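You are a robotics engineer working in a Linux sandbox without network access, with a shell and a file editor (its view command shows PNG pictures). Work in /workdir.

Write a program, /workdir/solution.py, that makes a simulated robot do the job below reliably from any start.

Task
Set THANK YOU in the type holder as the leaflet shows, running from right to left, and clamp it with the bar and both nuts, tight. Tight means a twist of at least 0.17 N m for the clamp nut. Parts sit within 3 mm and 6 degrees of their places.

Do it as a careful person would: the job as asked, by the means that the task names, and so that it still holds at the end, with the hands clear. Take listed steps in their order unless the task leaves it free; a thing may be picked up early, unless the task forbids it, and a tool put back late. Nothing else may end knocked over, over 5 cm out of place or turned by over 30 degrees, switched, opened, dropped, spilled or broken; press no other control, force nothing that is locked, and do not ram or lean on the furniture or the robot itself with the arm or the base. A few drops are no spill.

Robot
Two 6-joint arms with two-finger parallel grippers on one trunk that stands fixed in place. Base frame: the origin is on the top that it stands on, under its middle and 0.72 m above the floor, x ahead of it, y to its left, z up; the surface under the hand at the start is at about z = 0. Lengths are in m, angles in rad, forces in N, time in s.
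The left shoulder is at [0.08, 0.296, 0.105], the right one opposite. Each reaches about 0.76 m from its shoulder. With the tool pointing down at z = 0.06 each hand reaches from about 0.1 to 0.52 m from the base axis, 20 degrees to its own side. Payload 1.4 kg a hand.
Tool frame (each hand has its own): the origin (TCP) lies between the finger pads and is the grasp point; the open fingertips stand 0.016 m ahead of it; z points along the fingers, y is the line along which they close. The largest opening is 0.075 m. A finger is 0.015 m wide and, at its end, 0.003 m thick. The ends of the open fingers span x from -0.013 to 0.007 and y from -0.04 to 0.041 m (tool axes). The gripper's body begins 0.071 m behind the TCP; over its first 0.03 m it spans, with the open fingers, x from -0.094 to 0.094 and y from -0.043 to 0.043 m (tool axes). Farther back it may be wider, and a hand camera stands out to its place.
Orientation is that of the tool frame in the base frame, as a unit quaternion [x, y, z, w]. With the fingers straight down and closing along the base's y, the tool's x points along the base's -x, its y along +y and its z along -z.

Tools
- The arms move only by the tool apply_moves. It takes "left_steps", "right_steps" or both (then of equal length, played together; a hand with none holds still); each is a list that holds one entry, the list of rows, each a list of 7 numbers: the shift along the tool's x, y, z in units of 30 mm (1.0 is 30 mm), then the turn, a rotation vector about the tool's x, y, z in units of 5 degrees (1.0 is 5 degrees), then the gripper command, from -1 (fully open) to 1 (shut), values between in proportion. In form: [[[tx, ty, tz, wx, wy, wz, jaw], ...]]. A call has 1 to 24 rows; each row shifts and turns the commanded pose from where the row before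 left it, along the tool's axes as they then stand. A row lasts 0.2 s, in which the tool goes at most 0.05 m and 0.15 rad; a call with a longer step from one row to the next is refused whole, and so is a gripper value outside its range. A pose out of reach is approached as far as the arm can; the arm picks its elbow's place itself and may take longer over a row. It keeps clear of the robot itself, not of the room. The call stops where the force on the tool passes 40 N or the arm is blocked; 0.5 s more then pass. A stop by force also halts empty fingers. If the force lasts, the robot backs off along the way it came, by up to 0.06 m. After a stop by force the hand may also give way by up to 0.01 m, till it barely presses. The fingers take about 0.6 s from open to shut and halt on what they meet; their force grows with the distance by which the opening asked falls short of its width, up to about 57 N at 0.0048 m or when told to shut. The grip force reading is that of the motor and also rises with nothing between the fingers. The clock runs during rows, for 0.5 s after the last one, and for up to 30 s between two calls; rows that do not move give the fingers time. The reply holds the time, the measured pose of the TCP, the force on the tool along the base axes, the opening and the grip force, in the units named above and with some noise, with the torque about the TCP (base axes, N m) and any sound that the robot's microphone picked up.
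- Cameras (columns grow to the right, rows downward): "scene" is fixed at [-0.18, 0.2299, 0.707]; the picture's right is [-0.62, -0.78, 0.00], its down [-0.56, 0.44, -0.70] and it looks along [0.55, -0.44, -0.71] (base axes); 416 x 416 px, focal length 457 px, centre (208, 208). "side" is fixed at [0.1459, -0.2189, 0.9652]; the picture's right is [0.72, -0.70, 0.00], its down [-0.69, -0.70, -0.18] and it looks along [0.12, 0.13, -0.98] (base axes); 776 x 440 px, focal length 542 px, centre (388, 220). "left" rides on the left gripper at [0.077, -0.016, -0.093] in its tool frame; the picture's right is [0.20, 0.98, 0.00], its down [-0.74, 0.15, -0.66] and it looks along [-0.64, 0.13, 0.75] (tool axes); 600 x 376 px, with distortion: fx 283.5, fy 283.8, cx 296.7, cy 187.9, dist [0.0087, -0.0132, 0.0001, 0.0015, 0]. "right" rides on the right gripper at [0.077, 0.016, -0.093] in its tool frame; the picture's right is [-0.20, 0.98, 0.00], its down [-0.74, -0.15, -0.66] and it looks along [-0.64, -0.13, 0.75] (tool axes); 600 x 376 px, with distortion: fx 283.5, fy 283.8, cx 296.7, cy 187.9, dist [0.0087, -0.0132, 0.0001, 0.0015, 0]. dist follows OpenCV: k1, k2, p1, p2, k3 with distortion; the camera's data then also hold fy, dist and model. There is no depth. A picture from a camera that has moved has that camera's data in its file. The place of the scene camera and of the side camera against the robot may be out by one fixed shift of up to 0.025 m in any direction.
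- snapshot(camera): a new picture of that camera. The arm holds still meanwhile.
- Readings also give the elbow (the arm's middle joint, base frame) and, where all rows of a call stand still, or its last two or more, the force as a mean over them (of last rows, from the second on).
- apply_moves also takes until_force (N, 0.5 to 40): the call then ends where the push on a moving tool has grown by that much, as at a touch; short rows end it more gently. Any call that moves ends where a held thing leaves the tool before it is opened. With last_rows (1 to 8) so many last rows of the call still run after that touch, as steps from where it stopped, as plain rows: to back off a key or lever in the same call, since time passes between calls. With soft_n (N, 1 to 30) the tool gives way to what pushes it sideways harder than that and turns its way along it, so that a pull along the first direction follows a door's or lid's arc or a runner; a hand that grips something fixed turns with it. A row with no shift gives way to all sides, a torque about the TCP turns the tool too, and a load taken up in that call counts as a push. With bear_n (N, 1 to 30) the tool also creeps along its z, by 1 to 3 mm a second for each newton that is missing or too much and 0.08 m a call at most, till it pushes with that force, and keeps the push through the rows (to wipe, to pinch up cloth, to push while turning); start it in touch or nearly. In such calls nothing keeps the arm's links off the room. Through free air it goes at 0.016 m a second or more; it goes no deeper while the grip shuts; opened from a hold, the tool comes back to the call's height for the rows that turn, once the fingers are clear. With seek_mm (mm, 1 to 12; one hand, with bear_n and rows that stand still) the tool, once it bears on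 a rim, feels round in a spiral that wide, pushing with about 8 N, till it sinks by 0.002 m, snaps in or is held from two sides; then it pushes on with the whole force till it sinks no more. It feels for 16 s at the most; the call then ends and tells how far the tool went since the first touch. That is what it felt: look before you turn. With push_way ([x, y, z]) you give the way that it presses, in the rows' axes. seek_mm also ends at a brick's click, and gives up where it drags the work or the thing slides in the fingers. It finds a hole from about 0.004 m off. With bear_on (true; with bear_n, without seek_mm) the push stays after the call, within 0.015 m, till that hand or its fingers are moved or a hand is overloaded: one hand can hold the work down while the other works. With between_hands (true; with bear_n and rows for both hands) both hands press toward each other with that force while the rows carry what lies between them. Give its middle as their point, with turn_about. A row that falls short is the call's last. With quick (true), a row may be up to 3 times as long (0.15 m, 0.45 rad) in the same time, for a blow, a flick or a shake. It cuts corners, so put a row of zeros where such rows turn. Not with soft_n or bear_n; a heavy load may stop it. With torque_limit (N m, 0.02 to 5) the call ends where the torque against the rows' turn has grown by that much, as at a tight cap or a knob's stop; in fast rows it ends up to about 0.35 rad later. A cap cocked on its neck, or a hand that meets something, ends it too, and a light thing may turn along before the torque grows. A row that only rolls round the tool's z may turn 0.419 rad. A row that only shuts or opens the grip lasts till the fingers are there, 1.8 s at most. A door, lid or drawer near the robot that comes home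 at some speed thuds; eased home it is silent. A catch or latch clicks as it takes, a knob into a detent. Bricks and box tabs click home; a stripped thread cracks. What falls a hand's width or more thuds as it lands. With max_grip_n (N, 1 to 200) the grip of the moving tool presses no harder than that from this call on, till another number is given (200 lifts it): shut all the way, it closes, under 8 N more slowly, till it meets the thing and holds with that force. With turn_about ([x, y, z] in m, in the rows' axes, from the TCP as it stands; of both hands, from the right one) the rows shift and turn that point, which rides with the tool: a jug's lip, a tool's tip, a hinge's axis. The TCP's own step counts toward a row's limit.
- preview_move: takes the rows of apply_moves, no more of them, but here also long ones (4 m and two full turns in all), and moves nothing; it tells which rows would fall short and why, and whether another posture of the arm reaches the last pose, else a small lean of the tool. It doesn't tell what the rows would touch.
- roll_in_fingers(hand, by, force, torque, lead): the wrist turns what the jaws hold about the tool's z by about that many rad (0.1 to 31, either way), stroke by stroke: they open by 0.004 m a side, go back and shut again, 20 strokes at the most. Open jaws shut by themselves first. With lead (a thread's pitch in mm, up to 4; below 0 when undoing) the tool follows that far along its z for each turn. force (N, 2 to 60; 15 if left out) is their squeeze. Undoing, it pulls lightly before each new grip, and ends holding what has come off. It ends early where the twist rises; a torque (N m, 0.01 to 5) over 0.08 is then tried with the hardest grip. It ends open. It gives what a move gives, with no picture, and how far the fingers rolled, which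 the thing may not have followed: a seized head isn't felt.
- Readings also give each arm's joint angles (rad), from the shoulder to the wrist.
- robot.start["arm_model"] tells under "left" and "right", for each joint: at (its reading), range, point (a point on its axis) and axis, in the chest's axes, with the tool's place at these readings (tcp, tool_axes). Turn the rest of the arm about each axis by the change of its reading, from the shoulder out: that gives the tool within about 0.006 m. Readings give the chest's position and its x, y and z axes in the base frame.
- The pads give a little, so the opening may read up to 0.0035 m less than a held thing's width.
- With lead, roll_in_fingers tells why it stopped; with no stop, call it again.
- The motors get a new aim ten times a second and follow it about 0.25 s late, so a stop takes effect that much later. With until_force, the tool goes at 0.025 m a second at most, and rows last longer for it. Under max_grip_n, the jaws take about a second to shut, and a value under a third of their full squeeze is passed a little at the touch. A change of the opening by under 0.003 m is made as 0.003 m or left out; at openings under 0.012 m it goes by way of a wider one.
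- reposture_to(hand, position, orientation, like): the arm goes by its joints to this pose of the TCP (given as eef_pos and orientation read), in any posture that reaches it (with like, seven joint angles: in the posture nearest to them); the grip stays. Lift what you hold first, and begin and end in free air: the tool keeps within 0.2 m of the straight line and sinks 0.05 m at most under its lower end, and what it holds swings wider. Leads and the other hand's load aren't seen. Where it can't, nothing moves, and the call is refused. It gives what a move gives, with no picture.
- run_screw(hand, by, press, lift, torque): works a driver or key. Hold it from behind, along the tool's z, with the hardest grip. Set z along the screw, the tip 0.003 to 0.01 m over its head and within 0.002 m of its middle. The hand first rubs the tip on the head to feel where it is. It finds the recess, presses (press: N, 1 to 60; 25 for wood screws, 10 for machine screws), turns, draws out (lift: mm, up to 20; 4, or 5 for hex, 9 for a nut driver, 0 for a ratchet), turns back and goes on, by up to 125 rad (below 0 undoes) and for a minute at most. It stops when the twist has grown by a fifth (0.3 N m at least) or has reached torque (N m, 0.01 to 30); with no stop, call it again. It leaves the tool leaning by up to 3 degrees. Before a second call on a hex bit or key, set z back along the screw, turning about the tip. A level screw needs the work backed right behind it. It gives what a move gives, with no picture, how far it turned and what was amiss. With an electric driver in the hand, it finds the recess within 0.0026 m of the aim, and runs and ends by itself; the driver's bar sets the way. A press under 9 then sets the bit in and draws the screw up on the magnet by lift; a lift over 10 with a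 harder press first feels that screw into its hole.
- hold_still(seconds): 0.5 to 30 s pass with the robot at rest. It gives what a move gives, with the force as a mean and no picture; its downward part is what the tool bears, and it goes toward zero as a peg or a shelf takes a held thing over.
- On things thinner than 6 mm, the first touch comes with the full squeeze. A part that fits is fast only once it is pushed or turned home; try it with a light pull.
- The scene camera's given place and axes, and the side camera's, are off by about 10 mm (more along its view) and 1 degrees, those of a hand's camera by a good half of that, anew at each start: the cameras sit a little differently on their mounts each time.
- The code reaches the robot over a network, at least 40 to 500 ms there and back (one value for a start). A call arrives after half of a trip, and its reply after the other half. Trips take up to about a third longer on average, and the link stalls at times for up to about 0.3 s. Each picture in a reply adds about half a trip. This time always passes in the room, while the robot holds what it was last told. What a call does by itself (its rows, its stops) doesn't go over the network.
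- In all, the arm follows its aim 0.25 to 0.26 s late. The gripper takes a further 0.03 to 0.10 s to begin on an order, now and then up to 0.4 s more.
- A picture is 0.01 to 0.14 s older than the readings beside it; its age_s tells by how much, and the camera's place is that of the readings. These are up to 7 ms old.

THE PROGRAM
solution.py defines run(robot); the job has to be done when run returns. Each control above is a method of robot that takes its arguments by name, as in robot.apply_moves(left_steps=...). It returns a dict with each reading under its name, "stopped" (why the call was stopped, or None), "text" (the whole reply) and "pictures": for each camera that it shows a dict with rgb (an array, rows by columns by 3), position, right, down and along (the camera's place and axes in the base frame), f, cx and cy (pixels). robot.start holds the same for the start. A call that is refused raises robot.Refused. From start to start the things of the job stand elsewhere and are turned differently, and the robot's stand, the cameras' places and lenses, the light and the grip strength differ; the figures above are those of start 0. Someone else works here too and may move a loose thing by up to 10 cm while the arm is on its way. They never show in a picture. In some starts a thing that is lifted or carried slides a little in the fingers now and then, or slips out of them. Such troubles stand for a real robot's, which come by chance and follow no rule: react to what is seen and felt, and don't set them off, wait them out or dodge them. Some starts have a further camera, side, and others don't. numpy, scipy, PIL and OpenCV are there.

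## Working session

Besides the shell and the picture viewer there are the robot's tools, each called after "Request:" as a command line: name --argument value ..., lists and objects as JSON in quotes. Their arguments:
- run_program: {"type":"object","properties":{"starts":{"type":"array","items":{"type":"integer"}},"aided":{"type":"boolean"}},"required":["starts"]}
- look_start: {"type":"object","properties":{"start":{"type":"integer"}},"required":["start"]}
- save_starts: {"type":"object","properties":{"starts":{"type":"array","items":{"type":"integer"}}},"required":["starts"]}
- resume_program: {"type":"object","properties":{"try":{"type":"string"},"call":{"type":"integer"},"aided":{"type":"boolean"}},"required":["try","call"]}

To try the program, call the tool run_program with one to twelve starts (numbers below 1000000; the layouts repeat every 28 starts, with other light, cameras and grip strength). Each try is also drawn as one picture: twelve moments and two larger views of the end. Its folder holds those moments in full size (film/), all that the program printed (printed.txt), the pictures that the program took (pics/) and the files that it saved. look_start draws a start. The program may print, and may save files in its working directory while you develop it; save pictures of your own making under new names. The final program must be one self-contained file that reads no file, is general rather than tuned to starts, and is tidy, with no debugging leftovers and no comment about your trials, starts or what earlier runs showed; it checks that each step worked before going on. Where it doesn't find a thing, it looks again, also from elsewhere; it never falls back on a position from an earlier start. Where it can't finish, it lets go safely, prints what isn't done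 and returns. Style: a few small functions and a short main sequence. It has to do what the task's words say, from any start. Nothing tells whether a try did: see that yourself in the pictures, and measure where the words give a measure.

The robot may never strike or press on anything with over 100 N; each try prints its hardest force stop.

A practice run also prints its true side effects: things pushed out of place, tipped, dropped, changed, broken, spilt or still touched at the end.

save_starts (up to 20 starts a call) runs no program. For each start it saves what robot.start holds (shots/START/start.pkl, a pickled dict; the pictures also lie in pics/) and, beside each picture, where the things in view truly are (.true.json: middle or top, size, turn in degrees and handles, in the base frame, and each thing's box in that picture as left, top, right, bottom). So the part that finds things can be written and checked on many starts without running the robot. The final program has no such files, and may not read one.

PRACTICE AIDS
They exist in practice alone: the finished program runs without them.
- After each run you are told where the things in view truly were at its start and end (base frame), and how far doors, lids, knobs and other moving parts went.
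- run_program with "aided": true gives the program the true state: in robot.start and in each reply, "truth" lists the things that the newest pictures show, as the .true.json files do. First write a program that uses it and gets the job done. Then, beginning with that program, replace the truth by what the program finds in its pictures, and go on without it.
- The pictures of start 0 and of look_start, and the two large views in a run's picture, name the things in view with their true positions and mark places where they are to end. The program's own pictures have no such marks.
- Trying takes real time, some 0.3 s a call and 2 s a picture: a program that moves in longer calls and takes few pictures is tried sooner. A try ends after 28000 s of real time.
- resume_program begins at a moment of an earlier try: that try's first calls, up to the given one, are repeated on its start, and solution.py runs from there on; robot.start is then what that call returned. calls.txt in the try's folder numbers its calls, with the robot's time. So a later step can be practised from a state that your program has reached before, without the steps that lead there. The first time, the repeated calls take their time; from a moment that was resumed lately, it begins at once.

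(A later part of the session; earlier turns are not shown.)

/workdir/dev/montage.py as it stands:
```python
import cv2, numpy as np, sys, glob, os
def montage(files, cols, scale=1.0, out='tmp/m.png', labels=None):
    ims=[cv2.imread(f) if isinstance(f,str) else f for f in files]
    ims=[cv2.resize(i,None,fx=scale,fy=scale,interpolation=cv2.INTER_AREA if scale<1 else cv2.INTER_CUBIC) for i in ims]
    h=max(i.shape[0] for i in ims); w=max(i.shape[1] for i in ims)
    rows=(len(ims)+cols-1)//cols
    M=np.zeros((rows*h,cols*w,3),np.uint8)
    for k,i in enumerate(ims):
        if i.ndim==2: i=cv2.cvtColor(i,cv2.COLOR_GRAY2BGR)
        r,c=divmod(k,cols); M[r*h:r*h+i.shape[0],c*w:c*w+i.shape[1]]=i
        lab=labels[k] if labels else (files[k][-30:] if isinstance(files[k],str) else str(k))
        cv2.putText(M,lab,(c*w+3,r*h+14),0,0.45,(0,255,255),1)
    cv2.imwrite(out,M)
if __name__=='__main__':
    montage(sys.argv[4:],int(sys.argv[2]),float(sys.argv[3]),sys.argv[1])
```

```bash
cd /workdir; cat src/e_parts.py src/f_grips.py
```

```text
# ---------------------------------------------------------------- the parts and their recognition

def arc(x, y, a, b, turn=(0, 360)):
    return (heading(np.linspace(*turn, 13) * DEG)[:, :2] * (a, b) + (x, y)).tolist()


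WIDTHS = dict(T=13, H=14.7, A=15.6, N=14.8, K=13.8, Y=13.6, O=16, U=14.3)
STROKES = dict(T=[[(-1, 1), (1, 1)], [(0, 1), (0, -1)]], H=[[(-1, -1), (-1, 1)], [(1, -1), (1, 1)], [(-1, 0), (1, 0)]],
               A=[[(-1, -1), (0, 1), (1, -1)], [(-.6, -.35), (.6, -.35)]], N=[[(-1, 1), (-1, -1), (1, 1), (1, -1)]],
               K=[[(1, -1), (1, 1)], [(-1, 1), (1, -.2)], [(-1, -1), (.35, .15)]], O=[arc(0, 0, 1, 1)],
               Y=[[(-1, 1), (0, 0), (1, 1)], [(0, 0), (0, -1)]], U=[[(-1, 1), *arc(0, -.28, 1, .72, (180, 360)), (1, 1)]])
FACE = grid(np.arange(-6, 6.1, .75), np.arange(-5.25, 10.6, .75), [22.3]) * MM
UPRIGHT, ON_SIDE, ON_END = [np.zeros(3)], [90 * DEG * EY, -90 * DEG * EY], [-90 * DEG * EX, 180 * DEG * EY, 66 * DEG * EX]


class Shape:
    """A part's solids, its edges and the turns in which it can rest. The origin is under its middle."""

    def __init__(self, name, solids, lines, rests, step=2 * MM, marks=()):
        self.name, self.solids, self.rests = name, solids, frame(rests)
        self.edges, self.step = np.vstack([along(lines, step), *[along([line], .6 * MM) for line in marks]]), step
        self.corners = np.vstack([solid.corners for solid in solids])
        self.middle = EZ * self.corners[:, 2].max() / 2

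    def shown(self, poses, view):
        """Which edge points the part itself doesn't hide."""
        eye = carry(inv(poses), view.eye[None])[..., 0, :]
        return ~np.any([solid.hides(self.edges[:, 0], eye, -.2 * MM) for solid in self.solids], 0)


def circle(x, z, radius, corners=16):
    return heading(np.linspace(0, 2 * np.pi, corners + 1)) * radius + [x, 0, z]


def type_shape(name, width, height):
    half, foot = width / 2, 9.2
    profile = [(-11.5, 0), (11.5, 0), (11.5, height), (-6.5, height), (-6.5, foot), (-11.5, foot), (-11.5, 0)]
    lines = [[(x, y, max(z, .6)) for y, z in profile] for x in (-half, half)]
    lines += list(np.swapaxes(lines, 0, 1)[:-1])
    solids = [Solid(MM * grid((-half, half), y, z)) for y, z in (((-6.5, 11.5), (0, height)), ((-11.5, 11.5), (0, foot)))]
    image = np.zeros((300, 300), np.uint8)
    for stroke in STROKES.get(name, ()):
        cv2.polylines(image, [((np.array(stroke) * (half - 2.4, 6.35) + (15, 17.6)) * 10).round().astype(np.int32)], False, 1, 29)
    for contour in cv2.findContours(image, cv2.RETR_LIST, cv2.CHAIN_APPROX_NONE)[0]:
        lines.append([(x / 10 - 15, y / 10 - 15, 22.3) for x, y in (*contour[::16, 0], contour[0, 0])])
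    shape = Shape(name, solids, [np.array(line) * MM for line in lines], UPRIGHT + ON_SIDE + ON_END)
    shape.width, shape.height = width * MM, height * MM
    shape.glyph = blur(image.astype(np.float32), 5)[tuple((FACE[:, 1::-1] / MM * 10 + 150).round().astype(int).T)]
    return shape


LETTERS = {name: type_shape(name, width, 21.2) for name, width in WIDTHS.items()}
UNREAD, SPACER = type_shape('unread letter', 14.4, 21.2), type_shape('spacer', 10, 20)
NUT_RADIUS = .0122
NUT = Shape('nut', [Solid(np.vstack([circle(0, z, NUT_RADIUS, 12)[1:] for z in (0, .008)]))],
            [circle(0, .008, NUT_RADIUS), circle(0, .0005, NUT_RADIUS), circle(0, .008, .003, 8)], UPRIGHT)
BAR = Shape('bar', [box((-.116, .116), (-.012, .012), (0, .004)), box((-.05, .05), (-.003, .003), (0, .012))],
            [outline((-.116, .116), (-.012, .012), z) for z in (0, .004)] + [outline((-.05, .05), (-.003, .003), z) for z in (.004, .0118)] +
            [circle(x, z, .0034, 8) for x in (-.104, .104) for z in (0, .004)], UPRIGHT + [138 * DEG * EX, -138 * DEG * EX], 4 * MM,
            [[(x, -.0025, z), (x, .0025, z)] for x in (-.05, .05) for z in (.004, .0118)])


class Part:
    def __init__(self, shape, pose, score=0., support=0.):
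        self.shape, self.pose, self.score, self.support = shape, pose, score, support

    @property
    def middle(self):
        return carry(self.pose, self.shape.middle[None])[0]

    @property
    def solids(self):
        return [solid.moved(self.pose) for solid in self.shape.solids]


def ground(points):
    """The height of the table, the mat or the holder under points."""
    def within(x, y):
        return (points[..., 0] > x[0]) & (points[..., 0] < x[1]) & (points[..., 1] > y[0]) & (points[..., 1] < y[1])
    return np.select([within(SLOT_X, SLOT_Y), within(HOLDER_X, HOLDER_Y), within(MAT_X, MAT_Y)], [SLOT_Z, HOLDER_Z, MAT_Z])


def sight(shape, poses, view, solids):
    """A shape's edge points and directions for each pose, and how much each counts in a view."""
    points, directions = carry(poses, shape.edges[:, 0]), shape.edges[:, 1] @ poses[..., :3, :3].swapaxes(-1, -2)
    pixels, normal, scale = view.normals(points, directions)
    return points, directions, np.minimum(scale * shape.step / 3, 1) * shape.shown(poses, view) * view.sees(points, solids)


def refine(shape, poses, views, solids, spread, reaches=(4, 2.5, 2)):
    """Fit poses of a shape to the edges in some views; gives them as parts, the best first."""
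    centring = frame(place=shape.middle)
    start = poses = poses @ centring
    stiffness = np.diag(np.asarray(spread, float) ** -2)
    for reach in reaches:
        found = []
        for view in views:
            points, directions, weights = sight(shape, poses @ inv(centring), view, solids)
            lever, places, strengths = view.hits('edges', points, directions, reach)
            found.append((twist_rows(lever, points, poses[:, None, :3, 3]), places, strengths, weights))
        rows, places, strengths, weights = (np.concatenate(column, 1) for column in zip(*found))
        step, _, support = settle(rows, places, strengths, np.geomspace(reach / 2, .7, 4), stiffness, gap(start, poses) @ stiffness, .4 * weights)
        poses = nudge(poses, step)
    if shape is NUT:
        poses = from_axes(start[:, :3, 0], poses[:, :3, 2], poses[:, :3, 3])
    scores, shares = ((support - .35) * weights).sum(1), (support * weights).sum(1) / (weights.sum(1) + 1)
    return sorted(map(Part, [shape] * len(poses), poses @ inv(centring), scores, shares), key=lambda part: -part.score)


def grounded(shape, turns, place):
    """Turned poses of a shape, with their middle over a place and their lowest corner on it."""
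    shift = place - carry(turns, shape.middle[None])[..., 0, :]
    shift[..., 2] = place[2] - carry(turns, shape.corners)[..., 2].min(-1)
    return shifted(turns, shift)


def resting_poses(shape, place):
    """The ways a shape can stand or lie about a place, or lean there on the mat's edge."""
    yaws = frame(np.arange(0, 360 if shape is not NUT else 1, 10)[:, None] * DEG * EZ)
    turns = (yaws @ shape.rests[:, None]).reshape(-1, 4, 4)
    around = heading(np.arange(4) * np.pi / 2)
    options = [(turns, level) for level in set(ground(place + .014 * around))]
    for out in around:
        if ground(place + .016 * out) < MAT_Z <= ground(place - .026 * out):
            options += [(frame(np.cross(EZ, out) * tilt * DEG) @ turns[:3 * len(yaws)], 0) for tilt in (18, 29, 40)]
    return np.concatenate([grounded(shape, turns, np.r_[place[:2], level]) for turns, level in options])


def search(shape, poses, shifts, views, count):
    """The poses, each at its best shift, whose edges agree best with the views."""
    scores = 0
    for view in views:
        points, directions = carry(poses, shape.edges[:, 0]), shape.edges[:, 1] @ poses[:, :3, :3].swapaxes(-1, -2)
        pixels, normal, scale = view.normals(points, directions)
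        weights = np.minimum(scale * shape.step / 3, 1) * shape.shown(poses, view)
        middle = points.mean((0, 1))
        moves = (view.project(middle + shifts) - view.project(middle)).astype(np.float32)
        values = view.sample(view.field('rough'), pixels.astype(np.float32).reshape(len(poses), 1, -1, 2) + moves[:, None])
        wanted = (doubled(normal) * weights[..., None]).astype(np.float32).reshape(len(poses), -1, 1)
        scores = scores + (values.reshape(len(poses), len(shifts), -1) @ wanted)[..., 0] - .15 * weights.sum(1, keepdims=True)
    best, order = [], np.argsort(-scores.max(1))
    while len(best) < count and len(order):
        best.append(order[0])
        order = order[np.linalg.norm(gap(poses[order], poses[order[0]]) / np.repeat([.006, .2], 3), axis=1) > 1]
    return shifted(poses[best], shifts[scores[best].argmax(1)])


def read(part, views, solids):
    """How well each glyph agrees with a letter's face."""
    points = carry(part.pose, FACE + grid([-.7, 0, .7], [-.7, 0, .7], [0])[:, None] * MM)
    glyphs = unit(np.array([shape.glyph - shape.glyph.mean() for shape in LETTERS.values()]))
    total, weights = 0, .15
    for view in views:
        weight = max(0, unit(view.eye - points[4, 0]) @ part.pose[:3, 2] - .2) * view.sees(points[4], solids).mean() ** 4
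        face = view.sample(view.rgb[..., 1], view.project(points)).astype(float)
        total = total + weight * (unit(face - face.mean(1, keepdims=True)) @ glyphs.T).max(0)
        weights += weight
    return total / weights


def nearest_views(views, place, solids, count=4):
    """The closest views that show the whole of a small part, from different sides."""
    probe = place + grid([-.01, .01], [-.01, .01], [0])
    views = [view for view in views if view.sees(probe, solids).all()]
    chosen = []
    while views and len(chosen) < count:
        rays = np.array([view.eye - place for view in views])
        alike = sum(np.exp(-np.linalg.norm(unit(rays) - unit(view.eye - place), axis=1) / .4) for view in chosen)
        chosen.append(views.pop(np.argmin(np.linalg.norm(rays, axis=1) * (1 + .5 * alike))))
    return chosen


LEVEL = [.004, .004, .0004, .01, .01, .15]
LOOSE = [.004, .004, .002, .12, .12, .15]


def recognise(place, views, solids):
    """The small part that best explains the views at a place."""
    shifts = grid(*[np.arange(-9, 10, 1.8) * MM] * 2, [0])
    parts = []
    for shape in (NUT, SPACER, UNREAD):
        poses = search(shape, resting_poses(shape, place), shifts, views[:3], 4 if shape is NUT else 12)
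        parts += refine(shape, poses, views, solids, LOOSE, (3, 2))
    for part in [part for part in parts if part.shape is UNREAD]:
        match = read(part, views, solids)
        if match.max() > .4:
            parts += refine(list(LETTERS.values())[match.argmax()], part.pose[None], views, solids, LOOSE, (2.5, 2))
    return sorted(parts, key=lambda part: -part.score)


CELLS = grid(np.arange(-.38, .38, .002), np.arange(-.28, .25, .002), [0]).reshape(380, -1, 3)
CELLS[..., 2] = blur(np.where(ground(CELLS) > 0, .018, .008), 2)


def mosaic(views):
    """The mean logarithmic colour of the table's cells, and how well they are seen."""
    total, counts = 0, 0
    for view in views:
        pixels = view.project(CELLS)
        good = view.sample(view.field('free'), pixels) * (np.linalg.norm(CELLS - view.eye, axis=2) < .36)
        total, counts = total + good[..., None] * np.log(view.sample(view.rgb, pixels) + 5.), counts + good
    return total / (counts[..., None] + 1e-9), counts


def strangeness(colours, seen):
    """How far each cell's hue is from any blend of the mat's and the table's."""
    hues = colours[..., [0, 2]] - colours[..., 1:2]
    mat, table = (np.median(hues[seen & (ground(CELLS) == level)], 0) for level in (MAT_Z, 0))
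    blend = np.clip((hues - mat) @ (table - mat) / np.sum((table - mat) ** 2), -.3, 1.3)
    return np.linalg.norm(hues - mat - blend[..., None] * (table - mat), axis=2) * seen


def clutter(views, solids):
    """A map of the table that is high where the views show edges that the solids don't explain."""
    total, counts = 0, 0
    for view in views:
        known = view.field('free').copy()
        for solid in solids:
            cv2.fillConvexPoly(known, cv2.convexHull(view.project(solid.corners).round().astype(np.int32)), 0)
        for line in (outline(MAT_X, MAT_Y, z) for z in (0, MAT_Z)):
            cv2.polylines(known, [view.project(along([line], .01)[:, 0]).round().astype(np.int32)], True, 0, 3)
        pixels = view.project(CELLS)
        valid = view.sample(cv2.erode(known, np.ones((5, 5))), pixels)
        edges = view.sample(np.clip(np.linalg.norm(view.field('edges'), axis=2) - .8, 0, 1), pixels)
        cover = blur(valid, 3)
        good = (cover > .4) & (np.linalg.norm(CELLS - view.eye, axis=2) < .36)
        total, counts = total + good * np.log(blur(edges * valid, 3) / (cover + .05) + .02), counts + good
    return blur(np.exp((total + .5 * np.log(.02)) / (counts + .5)), 1)


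def suspects(views, solids, walls):
    """Places where something unknown seems to lie, the most striking first."""
    colours, counts = mosaic(views)
    bare = np.all([solid.distance(CELLS * (1 - EZ) + solid.corners[:, 2].mean() * EZ) > .002 for solid in solids], 0)
    bare &= np.all([solid.distance(CELLS) > .006 for solid in walls], 0)
    strange = np.minimum(strangeness(colours, counts > .9), .35) * bare
    values = (clutter(views, solids) + 1.2 * np.maximum(0, blur(strange, 2.5) - blur(strange, 9))) * bare
    found = (values == cv2.dilate(values, np.ones((9, 9)))) & (values > .07)
    suspects.values = values  #DEV
    return CELLS[found][np.argsort(-values[found])]


def find_leaflet(views):
    """The leaflet is the stretch behind the mat that doesn't look like the table."""
    colours, counts = mosaic(views)
    band = CELLS[0, :, 1] > .225
    strange = ((np.minimum(strangeness(colours, counts > .9), .2) - .1) * (counts > .9))[:, band].mean(1)
    middle = CELLS[np.convolve(strange, np.ones(210), 'same').argmax(), 0, 0]
    return leaflet(middle - .215, middle + .215)


def fit_bar(middle, steps, views, solids, reaches):
    """The best fit of the bar from seeds around the pose of its middle."""
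    poses = middle @ frame(steps[:, 3:], steps[:, :3]) @ frame(place=-BAR.middle)
    cover = [view.sees(carry(middle, BAR.edges[:, 0])).sum() / np.linalg.norm(view.eye - middle[:3, 3]) for view in views]
    return refine(BAR, poses, [views[i] for i in np.argsort(cover)[-6:]], solids, [.02, .02, .008, .1, .1, .1], reaches)[0]


def find_bar(views, solids, walls):
    """The bar is a long dark strip with brighter ground on both sides."""
    colours, counts = mosaic(views)
    seen = (counts > .9) & np.all([solid.distance(CELLS) > 0 for solid in walls], 0)
    dark = np.clip(np.median(colours[seen & (ground(CELLS) == MAT_Z), 1]) - colours[..., 1], 0, .6) * seen
    guesses = []
    for yaw in np.arange(0, 180, 2) * DEG:
        x, y, _ = np.abs(grid(np.arange(-66, 67), np.arange(-66, 67), [0]) * .002 @ frame(yaw * EZ)[:3, :3]).T
        strip = np.select([(x < .116) & (y < .011), (x < .13) & (y < .024)], [1., -.6])
        match = cv2.filter2D(dark, -1, strip.reshape(133, 133), borderType=cv2.BORDER_CONSTANT)
        guesses.append((match.max(), frame(yaw * EZ, CELLS.reshape(-1, 3)[match.argmax()])))
    guess = max(guesses, key=lambda entry: entry[0])[1]
    steps = grid([0], [0], [-.005, .001, .007], DEG * np.array([0, 15, -15, 30, -30, 138, -138]), [0], [0])
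    bar = fit_bar(guess, steps, views, solids, (9, 6, 4, 2.5))
    for steps in (grid([0], [-.003, 0, .003], [-.004, 0, .004], [-.17, 0, .17], [0], [0]), np.outer(np.arange(-3, 4) * .004, np.eye(6)[0])):
        bar = fit_bar(bar.pose @ frame(place=BAR.middle), steps, views, solids, (4, 2.5, 2))
    return bar


# ---------------------------------------------------------------- grips and their planning

PINCH = .012 * EZ
PAD = MM * grid([-3.5, -.5, 2.5, 5.5], [0], [9, 12, 15])
SLACK = 5 * MM
HOVER = .028


def skin(solid, step):
    """Points on a solid's corners and on the lines between them."""
    return np.vstack([solid.corners, along(list(itertools.combinations(solid.corners, 2)), step)[:, 0]])


def thinned(points, step):
    return points[np.unique((points / step).round(), axis=0, return_index=True)[1]]


FINGER_SKIN = np.vstack([thinned(skin(Solid(part), step), step) for part, step in zip(FINGER, (.004, .011, .016))])
BODY_SKIN = np.vstack([thinned(skin(solid, .016), .016 + .02 * i) for i, solid in enumerate([PALM, *WRIST])])
HAND_SKIN = np.vstack([*both_fingers(FINGER_SKIN, 0), BODY_SKIN])
HAND_SIDE = np.repeat([.5, -.5, 0], [len(FINGER_SKIN), len(FINGER_SKIN), len(BODY_SKIN)])[:, None] * EY


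def hand_points(tools, widths):
    return carry(tools, HAND_SKIN + HAND_SIDE * np.reshape(widths, (-1, 1, 1)))


def clear_of(solids, tools, widths):
    points = hand_points(tools, widths)[:, :2 * len(FINGER_SKIN)]
    return np.min([solid.distance(points).min(1) for solid in solids], 0)


class Relief:
    """The heights of solids on a millimetre grid, widened by several margins."""

    SIZE, MARGINS = 1200, (2, 4, 7)

    def __init__(self, solids):
        heights = np.zeros((self.SIZE, self.SIZE), np.float32)
        for solid in solids:
            i, j = np.mgrid[tuple(map(slice, self.cells(solid.corners.min(0)), np.add(self.cells(solid.corners.max(0)), 1)))]
            points = np.dstack([i - self.SIZE / 2, j - self.SIZE / 2, 0 * i]) * MM
            roof = solid.normals[:, 2] > 1e-3
            points[..., 2] = ((points @ solid.normals[roof].T + solid.offsets[roof]) / -solid.normals[roof, 2]).min(-1)
            heights[i, j] = np.maximum(heights[i, j], points[..., 2] * (solid.distance(points) < .3 * MM))
        self.layers = np.dstack([cv2.dilate(heights, cv2.getStructuringElement(cv2.MORPH_ELLIPSE, (2 * m + 1, 2 * m + 1)))
                                 for m in self.MARGINS])

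    def cells(self, points):
        return tuple(np.clip(np.round(points[..., k] / MM).astype(int) + self.SIZE // 2, 0, self.SIZE - 1) for k in (0, 1))

    def headroom(self, points):
        """For each margin, how far a set of points stays above the solids."""
        return (points[..., 2:] - self.layers[self.cells(points)]).min(-2)


def pinches(shape, yaws, pitches, width, spots):
    """Grips in a shape's frame that hold it between two faces: tool poses, widths and the cost of a poor hold."""
    tools = (frame(place=MM * spots)[:, None] @ down(*(grid(yaws, pitches) * DEG).T) @ frame(place=-PINCH)).reshape(-1, 4, 4)
    cover = np.any([solid.distance(carry(tools, PAD)) < 0 for solid in shape.solids], 0).mean(1)
    tools, cover = tools[cover > .45], cover[cover > .45]
    free = clear_of(shape.solids, tools, width + 2 * MM) > .9 * MM
    return tools[free], np.full(free.sum(), width), 2 * (1 - cover[free])


@functools.cache
def grips_of(shape):
    if shape is NUT:
        kinds = [(range(0, 360, 15), range(-40, 41, 10), 2 * NUT_RADIUS, grid([0], [0], [6.1, 7, 7.8]))]
    elif shape is BAR:
        kinds = [((0, 180), range(-40, 41, 10), .006, grid([0, -25, 25], [0], [9.6, 11]))]
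    else:
        top, around = shape.height / MM, range(0, 360, 8)
        kinds = [((0, 180), around, .018, grid([-3.3, -2, -.8, .8, 2, 3.3], [2.5], top - np.array([2.5, 4, 5.5]))),
                 ((90, 270), around, shape.width, grid([0], [0, 2.5, 5], top - np.array([4.5, 9, 14])))]
    return [np.concatenate(column) for column in zip(*[pinches(shape, *kind) for kind in kinds])]


def fit_for_work(shape, tools, margin):
    """Which grips let a part be put into its final place."""
    square = np.abs(tools[:, 1, 1]) > .98
    if shape is NUT:
        return (tools[:, 2, 2] < -.99) & (np.linalg.norm(tools[:, :2, 3], axis=1) < .003) & (tools[:, 2, 3] < .021 - margin)
    if shape is BAR:
        return square & (tools[:, 2, 2] < -.85)
    neighbour, rim = box((shape.width / 2, .03), (-.0095, .0145), (0, .023)), box((-.2, .2), (-.1, .1), (0, .0102))
    return square & (tools[:, 2, 2] < -.88) & (clear_of([neighbour, rim], tools, .018) > margin)


def lifted(tools, height):
    """Tool poses drawn upward, in the plane of the fingers."""
    closing = tools[..., :3, 1]
    return shifted(tools, unit(EZ - closing * closing[..., 2:]) * height)


def effort(arm, tools, widths, relief):
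    """How awkward it is to bring the open hand to poses; infinite where it can't be done."""
    cost = np.full(len(tools), np.inf)
    able = np.flatnonzero(tools[:, 2, 2] < -.5)
    headroom = relief.headroom(hand_points(tools[able], widths[able] + 2 * SLACK))
    able, headroom = able[headroom[:, 0] > 1.2 * MM], headroom[headroom[:, 0] > 1.2 * MM]
    if len(able):
        room = arm.solve(np.stack([tools[able], lifted(tools[able], HOVER)]))[1].min(0)
        tight = (headroom < 1.2 * MM).sum(1) + np.maximum(0, 1 - headroom[:, 0] / .004) + 3 * np.maximum(0, 1 - room / .2)
        cost[able] = np.where(room > .04, tight + 2 * np.linalg.norm(tools[able, :2, 2], axis=1), np.inf)
    return cost


class Stop:
    """A way to set a part down in between: the pose it comes to rest in and those it may be released in."""

    def __init__(self, arm, shape, turn, place, relief):
        tools, widths, _ = grips_of(shape)
        self.pose = grounded(shape, turn, place)
        leans = np.vstack([np.zeros(3), EX, -EX, EY, -EY])[:5 if turn[2, 2] > .99 else 1] * 13 * DEG
        self.releases = grounded(shape, turn @ frame(leans), place)
        self.penalties = 1.5 * np.any(leans, axis=1)
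        costs = np.array([effort(arm, pose @ tools, widths, relief) for pose in self.releases])
        self.taking, self.leaving, self.rest = costs[0], (costs + self.penalties[:, None]).min(0), np.inf


def weigh_stops(stops, finishing, holds):
    """The cost of getting a part to its place from each grip, by way of as many stops as it takes."""
    onward = finishing
    for _ in range(3):
        for stop in stops:
            stop.rest = 4 + (stop.taking + holds + onward).min()
        onward = np.min([finishing] + [stop.leaving + stop.rest for stop in stops], 0)
    return onward
```

```bash
cd /workdir; cat src/g_bench.py src/h_hands.py src/i_job.py; cat dev/build.py dev/wrap.py dev/ed.py dev/o.sh
```

```text
# ---------------------------------------------------------------- what lies on the table

FIXED = [HOLDER, *RESTS, *STUDS]
TABLE = grid(np.arange(-.32, .33, .03), np.arange(-.23, .22, .03), [.015])


class Bench:
    """The arm and what it knows of the table."""

    def __init__(self, arm):
        self.arm, self.parts = arm, []

    def solids(self, but=None):
        return FIXED + [solid for part in self.parts if part is not but for solid in part.solids]

    def relief(self, but=None):
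        return Relief([MAT, *self.solids(but), *self.arm.walls])

    def survey(self, views):
        arm = self.arm
        targets = grid(np.linspace(-.27, .27, 7), np.linspace(-.17, .17, 5), [.015])
        views = views + take_views(arm, choose_views(arm, targets, TABLE, .21, 16, views))
        busy = clutter(views, FIXED)
        arm.walls[0] = find_leaflet(busy)
        mask = np.all([solid.distance(CELLS) > .01 for solid in arm.walls], 0)
        self.parts = [fit_bar(frame(place=[[0, .12, .018]]), views, FIXED, (6, 3, 2))[0]]
        for place in peaks(clutter(views, self.solids()) * mask, .07):
            near = nearest_views(views, place, FIXED)
            if near and len(self.parts) < 14 and all(np.linalg.norm(part.middle - place) > .016 for part in self.parts):
                part = recognise(place, near, self.solids())[0]
                print(part.shape.name, part.middle * 1000, round(part.score), round(part.support, 2))  #DEV
                if part.score > 35 and part.support > .5:
                    self.parts.append(part)

    def sight(self, part, view):
        """Correct a part's pose by a close view."""
        turns = nudge(np.tile(part.pose, (7, 1, 1)), np.outer(np.arange(-3, 4) * 6 * DEG * (part.shape is not NUT), np.eye(6)[5]))
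        solids = self.solids(part)
        poses = search(part.shape, turns, grid(*[np.arange(-8, 9) * MM] * 2, [0]), [view], 2)
        found = refine(part.shape, np.vstack([poses, part.pose[None]]), [view], solids, LEVEL)[0]
        print('sight', part.shape.name, gap(found.pose, part.pose) * np.repeat([1000, 57.3], 3), round(found.score), round(found.support, 2), round(view.support, 2))  #DEV
        if found.support < .45:
            raise Trouble(f'the {part.shape.name} is not where it was')
        part.pose = found.pose


# ---------------------------------------------------------------- picking and placing

ROUGHLY, CLOSELY = MM * np.array([[2.5, 2.5, 3, 30, 30, 30], [1.2, 1.2, 1, 25, 25, 25]])
FIRM = np.array([1, .5, .5, 20, 10, 20]) * MM
SLID = np.array([3, .5, 2, 30, 150, 30]) * MM


def hold_of(arm, part, grip):
    """Look at the held part; gives the tool's pose on it, allowing for a slide in the fingers."""
    view = copy.copy(look(arm))
    view.pose = view.mount
    slides = np.zeros((35, 6))
    slides[:, [0, 4]] = grid(np.arange(-3, 4) * .002, [0, -.12, .12, -.3, .3])
    firm = refine(part.shape, inv(grip)[None], [view], [], FIRM * (1 if part.shape is BAR else [1, 1, 1, 1, 4, 1]), (3, 2))[0]
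    slid = refine(part.shape, nudge(np.tile(inv(grip), (35, 1, 1)), slides), [view], [], SLID, (5, 3, 2))[0]
    found = slid if slid.score > 1.15 * firm.score + 1 else firm
    print('hold', part.shape.name, gap(found.pose, inv(grip)) * np.repeat([1000, 57.3], 3), round(firm.score), round(slid.score), round(found.support, 2), arm.width)  #DEV
    if arm.width < 2 * MM or found.support < .35:
        raise Trouble(f'the {part.shape.name} is not in the hand')
    return inv(found.pose)


def grasp(bench, part, grip, width):
    """Pick a part up; gives the tool's pose on it."""
    arm = bench.arm
    arm.opening = width + 2 * SLACK
    hover, low = arm.solve(np.stack([lifted(part.pose @ grip, HOVER), part.pose @ grip]))[0]
    travel(arm, hover, then=[low])
    bench.sight(part, look(arm))
    arm.reach(lifted(part.pose @ grip, .012), ROUGHLY)
    bench.sight(part, look(arm))
    arm.reach(part.pose @ grip, CLOSELY)
    arm.grip(0)
    grip = inv(part.pose) @ arm.tool
    arm.follow(shifted(arm.tool, HOVER * EZ))
    return hold_of(arm, part, grip)


def load_of(part, grip):
    return [carry(inv(grip), part.shape.corners)]


def let_go(arm, slack=4 * MM):
    arm.grip(arm.width + 2 * slack)
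    arm.follow(lifted(arm.tool, HOVER))


def set_down(arm, part, grip, release, rest):
    """Put the held part on the mat."""
    travel(arm, arm.solve(shifted(release, .02 * EZ) @ grip)[0], load_of(part, grip))
    grip = hold_of(arm, part, grip)
    arm.reach(shifted(release, .005 * EZ) @ grip, ROUGHLY)
    arm.follow(shifted(release, -MM * EZ) @ grip)
    let_go(arm)
    part.pose = rest


def free_place(bench, part):
    """The roomiest place for a small part between the holder and the mat's far edge."""
    places = grid(np.arange(-.2, .21, .01), np.arange(.065, .15, .01), [MAT_Z])
    room = np.min([solid.distance(places + .006 * EZ) for solid in bench.solids(part)], 0)
    return places[np.argmax(np.minimum(room, .035) - .05 * np.linalg.norm(places - [0, .07, 0], axis=1))]


def finishing(arm, shape, goals, tools, widths, margin):
    """For each goal and grip, the effort of putting a part there."""
    relief, fit = Relief(arm.walls), fit_for_work(shape, tools, margin)
    return np.array([np.where(fit, effort(arm, goal @ tools, widths, relief), np.inf) for goal in goals])


def fetch(bench, part, goals):
    """Get a part into the hand so that it can be put at one of the goals, regripping as needed.

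    Gives the tool's pose on the part, and the goal.
    """
    arm, shape = bench.arm, part.shape
    tools, widths, holds = grips_of(shape)
    onward, stops = finishing(arm, shape, goals, tools, widths, 1.5 * MM).min(0), []
    for _ in range(5):
        relief = bench.relief(part)
        taking = effort(arm, part.pose @ tools, widths, relief) + holds
        if not stops and (taking + onward).min() > 5:
            stops = stops_for(bench, part, relief)
            onward = weigh_stops(stops, onward, holds)
        best = np.argmin(taking + onward)
        print('fetch', shape.name, 'cost', taking[best], onward[best], 'tool z', (part.pose @ tools[best])[:3, 2], tools[best][:3, 3] * 1000)  #DEV
        if not np.isfinite(taking[best] + onward[best]):
            raise Trouble(f'there is no way to grip the {shape.name}')
        grip = grasp(bench, part, tools[best], widths[best])
        costs = finishing(arm, shape, goals, grip[None], widths[[best]], 0)[:, 0]
        if np.isfinite(costs).any():
            return grip, goals[costs.argmin()]
        if not stops:
            stops = stops_for(bench, part, relief)
            onward = weigh_stops(stops, onward, holds)
        options = [(cost + stop.rest, release, stop.pose) for stop in stops for cost, release in
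                   zip(effort(arm, stop.releases @ grip, np.full(5, widths[best]), relief) + stop.penalties, stop.releases)]
        set_down(arm, part, grip, *min(options, key=lambda option: option[0])[1:])
    raise Trouble(f'the {shape.name} could not be gripped well')


def stops_for(bench, part, relief):
    place, rests = free_place(bench, part), part.shape.rests[:1 if part.pose[2, 2] > .7 else 4]
    return [Stop(bench.arm, part.shape, frame(yaw * DEG * EZ) @ rest, place, relief) for rest in rests for yaw in range(0, 360, 30)]


# ---------------------------------------------------------------- the job

ROW = [SPACER, *map(LETTERS.get, 'THANK'), SPACER, *map(LETTERS.get, 'YOU'), SPACER]
ROW_X = SLOT_X[1] - np.cumsum([shape.width for shape in ROW]) + [shape.width / 2 for shape in ROW]


def seat_type(bench, part, x, last):
    """Tip a type into the slot foot first, square it on the wall, and push it up to its neighbour."""
    arm = bench.arm
    grip, goal = fetch(bench, part, [frame(place=[x, np.mean(SLOT_Y), SLOT_Z])])

    def tool(along_slot, off_wall, over_rim, tilt=0):
        foot = np.array([x, SLOT_Y[0], HOLDER_Z]) + MM * np.array([along_slot, off_wall, over_rim])
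        return frame(tilt * DEG * EX, foot) @ frame(place=.0115 * EY) @ grip

    travel(arm, arm.solve(tool(-6, 3, 18, 12))[0], load_of(part, grip))
    grip = hold_of(arm, part, grip)
    arm.reach(tool(-6, 3, 3, 12), CLOSELY)
    grip = hold_of(arm, part, grip)
    side = 1 if last else -6
    if last:
        arm.follow(tool(2, 3, 3, 12))
    for step in ((side, 3, -3.5, 12), (side, -2, -3.5, 12), (side, -1.5, -4, 0), (side, -.5, -8, 0), (3, 0, -8, 0), (0, 0, -9.5, 0)):
        arm.follow(tool(*step))
        print(' step', step, gap(arm.tool, tool(*step)) * np.repeat([1000, 57.3], 3), arm.reading('ft_force'))  #DEV
    let_go(arm)
    part.pose = goal
    bench.sight(part, look(arm))


def peck(arm, entry, leeway, depth):
    """Hover over the tool pose at which a hole meets its stud, then sink on the shoulder alone, which keeps the aim."""
    posture = arm.postures(entry)
    rise = np.eye(6)[1] / arm.slopes(posture)[1, 2]
    arm.reach(arm.tool_at(posture + .004 * rise), leeway, 8)
    arm.swing(arm.posture + (entry[2, 3] - depth - arm.tool[2, 3]) * rise, free=False, pace=.1)


def lay_bar(bench, bar):
    """Lower the bar over both studs."""
    arm = bench.arm
    grip, goal = fetch(bench, bar, frame(np.outer([0, np.pi], EZ), [0, STUD_Y, HOLDER_Z]))
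    travel(arm, arm.solve(shifted(goal, .03 * EZ) @ grip)[0], load_of(bar, grip))
    for _ in range(12):
        arm.follow(shifted(goal, .018 * EZ) @ grip)
        seen = hold_of(arm, bar, grip)
        peck(arm, shifted(goal, .012 * EZ) @ seen, MM * np.array([.8, .8, 2.5, 20, 10, 7]), .007)
        holes = carry(arm.tool @ inv(seen), [[.104, 0, 0], [-.104, 0, 0]])
        print('holes', (holes - carry(goal, [[.104, 0, 0], [-.104, 0, 0]])).ravel() * 1000)  #DEV
        if holes[:, 2].max() < STUD_Z - .003:
            break
    else:
        raise Trouble('the bar does not go over the studs')
    arm.follow(shifted(goal, -MM * EZ) @ seen)
    let_go(arm, 3 * MM)
    bar.pose = goal
    bench.sight(bar, look(arm))


def run(robot):
    arm, views = prepare(robot)
    bench = Bench(arm)
    bench.survey(views)
    for k, (shape, x) in enumerate(zip(ROW, ROW_X)):
        checkpoint(bench, k)  #DEV
        part = min((part for part in bench.parts if part.shape is shape and ground(part.middle) != SLOT_Z), key=lambda part: np.linalg.norm(part.middle))
        seat_type(bench, part, x, k == len(ROW) - 1)
import sys,glob,re
src=''.join(open(f).read() for f in sorted(glob.glob('/workdir/src/*.py')))
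open('/workdir/dev/main.py','w').write(src+'\ndef checkpoint(*a):pass\n')
clean=''.join(l for l in src.splitlines(True) if not l.rstrip().endswith('#DEV'))
mode=sys.argv[1] if len(sys.argv)>1 else 'main'
if mode=='final': open('/workdir/solution.py','w').write(clean)
elif mode!='none':
    exp='' if mode=='main' else open(f'/workdir/dev/{mode}.py').read()
    wrap=open('/workdir/dev/wrap.py').read()
    open('/workdir/solution.py','w').write(src+'\n'+exp+'\n'+wrap)
print(len(clean.splitlines()),'lines')
import pickle as _pk, sys as _sys, time as _time, traceback as _tb
class _Logged:
    def __init__(s,robot):
        s._r=robot;s.start=robot.start;s.Refused=robot.Refused;s._f=open('log.pkl','wb');s.n=0;s._put('start',{},robot.start)
    def _put(s,name,kw,r):
        if isinstance(r,dict) and r.get('pictures') and name!='start':
            r=dict(r);r['pictures']={c:{k:v for k,v in p.items() if k!='rgb'} for c,p in r['pictures'].items()}
        _pk.dump((name,kw,r),s._f);s._f.flush()
    def __getattr__(s,name):
        def call(**kw):
            s.n+=1
            try: r=getattr(s._r,name)(**kw)
            except s.Refused as e:
                s._put(name,kw,str(e));raise
            s._put(name,kw,r);return r
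        return call
_run=run
def run(robot):
    cv2.setNumThreads(1)
    lg=_Logged(robot);out=_sys.stdout;f=open('out.txt','w',buffering=1)
    class Tee:
        fresh=True
        def write(s,t):
            f.write((f'[{lg.n}] ' if s.fresh else '')+t);s.fresh=t.endswith('\n')
        def flush(s): pass
    _sys.stdout=Tee();t=_time.time()
    np.set_printoptions(suppress=True,linewidth=200,precision=2)
    try: _run(lg)
    except Exception: f.write(_tb.format_exc());out.write(_tb.format_exc()[-600:])
    finally:
        _sys.stdout=out;f.close();print('real',round(_time.time()-t),'cpu',round(_time.process_time()),'|',open('out.txt').read().strip().split('\n')[-1][:200])
_SH={s.name:s for s in [*LETTERS.values(),UNREAD,SPACER,NUT,BAR]}
def checkpoint(bench,tag):
    class P(_pk.Pickler):
        def persistent_id(s,o): return 'robot' if isinstance(o,_Logged) else o.name if isinstance(o,Shape) else o.__name__ if isinstance(o,type) and globals().get(o.__name__) is o and o is not Rotation else None
    with open(f'state_{tag}.pkl','wb') as f:P(f).dump(bench)
    print('CHECKPOINT',tag,'call',bench.arm.robot.n,'t',bench.arm.reply.get('time_s'))
def restore(robot,path):
    class U(_pk.Unpickler):
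        def persistent_load(s,k): return robot if k=='robot' else _SH.get(k) or globals()[k]
    return U(open(path,'rb')).load()
def sub(p,*pairs):
    p='/workdir/src/'+p;s=open(p).read()
    for a,b in zip(pairs[::2],pairs[1::2]):
        assert a in s,(p,a[:60]);s=s.replace(a,b)
    open(p,'w').write(s)
def cut(p,a,b,new=''):
    p='/workdir/src/'+p;s=open(p).read();i=s.index(a);j=s.index(b,i) if b else len(s)
    open(p,'w').write(s[:i]+new+s[j:])
#!/bin/bash
# o.sh RUN : compact out.txt
cat /workdir/runs/$1*/out.txt | cut -c1-${2:-200} | awk '/  miss/{m=$0;n++;next} {if(n)print n,m;n=0;print}'
```

```bash
cd /workdir; cat dev/v3.py dev/data.py dev/exp2.py dev/exp3.py; ls dev; ls tmp | head -50
```

```text
from data import *
ims=[];ya=lambda M:np.degrees(np.arctan2(M[1,0],M[0,0]));ALL={}
for s in map(int,sys.argv[2:]):
    views=survey(BY[s]);A=armof(BY[s]);T=truepose(s);t0=time.time()
    lf=find_leaflet(views);walls=[lf,*furniture(A)];bar=find_bar(views,FIXED,walls);tb=[e for e in T if e[0]=='bar'][0]
    eb=(bar.middle-tb[1][:3,3])*1000
    if np.linalg.norm(eb)>1.6 or abs(tilt(bar.pose)-tb[2]['tilt'])>2:print(s,'BAR',eb,tilt(bar.pose),tb[2]['tilt'],bar.support)
    sol=FIXED+bar.solids;P=suspects(views,sol,walls)[:22];seen=set();false=[];true=[];ALL[s]=[('bar',bar.pose)]
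    for c in P:
        d=[np.linalg.norm((c-p[:3,3])[:2]) if n!='bar' else 1 for n,p,t in T];k=np.argmin(d);n,p,t=T[k]
        vs=nearest_views(views,c,sol)
        if not vs:continue
        parts=recognise(c,vs,sol+[MAT]);b=parts[0];e=(b.middle-p[:3,3])*1000
        if d[k]<.03 and k in seen:continue
        if d[k]>.016:false.append((round(b.score),float(round(b.support,2)),b.shape.name[:3],len(vs)));continue
        seen.add(k);true.append((round(b.score),float(round(b.support,2)),b.shape.name[:3],len(vs)));dy=(ya(b.pose)-ya(p)+180)%360-180;ALL[s].append((b.shape.name,b.pose))
        ok=b.shape.name.lower()==n and np.linalg.norm(e)<2.5 and abs(tilt(b.pose)-t['tilt'])<6 and (n=='nut' or t['tilt']>80 or abs(dy)<5)
        if not ok:
            print('  ',s,'BAD',n,'peak',round(d[k]*1000),len(vs),'->',b.shape.name,e.round(1),'tilt',round(tilt(b.pose)),t['tilt'],'dy',round(dy),round(b.score),round(b.support,2))
            ims+=[crop(v,b.middle,.025,[b],170) for v in (vs*4)[:4]]
    print(s,round(time.time()-t0),[T[k][0] for k in range(len(T)) if k not in seen and T[k][0]!='bar'],'F',*sorted(false)[-1:],max(f[1] for f in false),'T',*sorted(true)[:2],min(f[1] for f in true))
if ims:montage(ims,8,1,f'../tmp/m{sys.argv[1]}.png')
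pickle.dump(ALL,open(f'../tmp/parts_{sys.argv[1]}.pkl','wb'))
from replay import *
from main import *
from montage import montage
import truth,time
def survey(run):
    R=Replay(run);poses,mount,state,base=pickle.load(open(R.d+'/poses.pkl','rb'))
    views=[View(R.reply(n)['pictures']['right']) for n,e in enumerate(R.L) if e[0]=='snapshot']
    for v,p in zip(views,poses):v.pose=p;v.mount=mount
    return views
def truepose(s):
    T=truth.things(s);H=[t for t in T if t['name']=='type holder'][0];W=inv(frame(H['yaw']*DEG*EZ,[*H['centre'][:2],0]))
    return [(t['name'].replace('letter ','').replace(' type','').replace('blank ','').replace('clamp ',''),W@frame(t['yaw']*DEG*EZ,t['centre']),t) for t in T if 'holder' not in t['name'] and 'board' not in t['name']]
RUNS=['011_start0','011_start2']+[f'012_start{s}' for s in (4,5,12,13,15,23,26,27)]
RUNS=sorted(RUNS+[f'027_start{s}' for s in (1,3,6,9,10,14,16)]+[f'028_start{s}' for s in (8,17,18,19,20,21,22,25,39)],key=lambda r:int(r.split('start')[1]))
BY={int(r.split('start')[1]):r for r in RUNS}
def crop(v,p,r=.03,models=(),size=400):
    u=v.project(p);k=r*v.focal[0]/np.linalg.norm(v.eye-p);sc=size/2/k
    M=np.array([[sc,0,size/2-u[0]*sc],[0,sc,size/2-u[1]*sc]]);im=cv2.warpAffine(v.rgb[...,::-1].copy(),M,(size,size),flags=cv2.INTER_CUBIC)
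    im=(255*(im/255)**.7).astype(np.uint8)
    for P in models:
        if isinstance(P,Part):P=carry(P.pose,P.shape.edges[P.shape.shown(P.pose,v),0])
        for w in (v.project(P)-u)*sc+size/2: cv2.circle(im,tuple((w*16).astype(int)),14,(0,0,255),-1,cv2.LINE_AA,4)
    return im
def armof(run):
    R=Replay(run);poses,mount,state,base=pickle.load(open(R.d+'/poses.pkl','rb'));A=Arm(R,'right',inv(base));A.state=state;A.mount=mount;return A
def tilt(p):return np.degrees(np.arccos(np.clip(p[2,2],-1,1)))
def run(robot):
    arm,views=prepare(robot)
    views+=take_views(arm,choose_views(arm,grid(np.linspace(-.27,.27,7),np.linspace(-.17,.17,5),[.015]),TABLE,.21,16,views))
    _pk.dump(([v.pose for v in views],arm.mount,arm.state,arm.base),open('poses.pkl','wb'))
    import resource
    print(len(views),np.sort([v.support for v in views[6:]])[:4],resource.getrusage(resource.RUSAGE_SELF).ru_maxrss//1000)
def nutyaw(robot):
    r=robot.snapshot(camera='right');t=[t for t in r['truth'] if 'nut' in t['name'] and t['centre'][2]>.03]
    return t
def run(robot):
    bench=restore(robot,'/workdir/runs/022_start7/state_nutheld.pkl');arm=bench.arm
    arm.reply=robot.start;arm.track(np.delete(arm.reading('joint angles'),2));arm.adrift=True;arm.aim=arm.joints
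    z=.034;wide=2*NUT_RADIUS+.009;arm.opening=wide;print(arm.width);print(nutyaw(robot))
    joints, room = arm.solve(shifted(down(np.arange(0, 360, 15) * DEG), [.104, STUD_Y, z + .018]))
    joints = joints[room > .15];joints=joints[np.argsort(joints[:, 5])]
    arm.swing(*joints[::-1][:8]);look(arm)
    arm.reach(arm.tool_at(joints[-8]),CLOSELY);arm.grip(0)
    print('gripped',arm.width,arm.reading('grip_force'),arm.reading('wrist_torque'),arm.reading('ft_force'))
    t0=arm.tool;q0=arm.aim-joints[-8]
    for k in range(1,25):
        q=arm.postures(shifted(frame(-2*k*DEG*EZ)@shifted(arm.tool_at(joints[-8]),[-.104,-STUD_Y,0]),[.104,STUD_Y,0]))
        arm.play([q+q0]);tq=arm.reading('wrist_torque')
        print('tight',tq,arm.joints[5]/DEG,(arm.aim-arm.joints)[5]/DEG,arm.reading('ft_force'),gap(arm.tool,t0)*np.repeat([1000,57.3],3),[t['yaw'] for t in nutyaw(robot)],[k for k in arm.reply if 'sound' in k])
        if abs(tq[2])>.55:break
    arm.aim=arm.joints;arm.adrift=True;arm.anchor()
    let_go(arm);look(arm);print(nutyaw(robot))
__pycache__
build.py
data.py
ed.py
exp1.py
exp2.py
exp3.py
kin.py
main.py
montage.py
o.sh
old.py
replay.py
t1.py
t10.py
t11.py
t2.py
t3.py
t4.py
t5.py
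t6.py
t7.py
t8.py
t9.py
truth.py
u1.py
u2.py
u3.py
u4.py
u5.py
v1.py
v2.py
v3.py
v4.py
vis.py
w1.py
w2.py
w3.py
w4.py
w5.py
w6.py
wrap.py
008_start2.pkl
008_start24.pkl
008_start7.pkl
a.png
a.txt
b.png
b.txt
glyphs.pkl
grip.pkl
m.png
m0.png
m1.png
m5.png
ma.png
mb.png
o1
o2
parts_a.pkl
parts_b.pkl
poses0.pkl
poses1.pkl
poses2.pkl
rec.pkl
```

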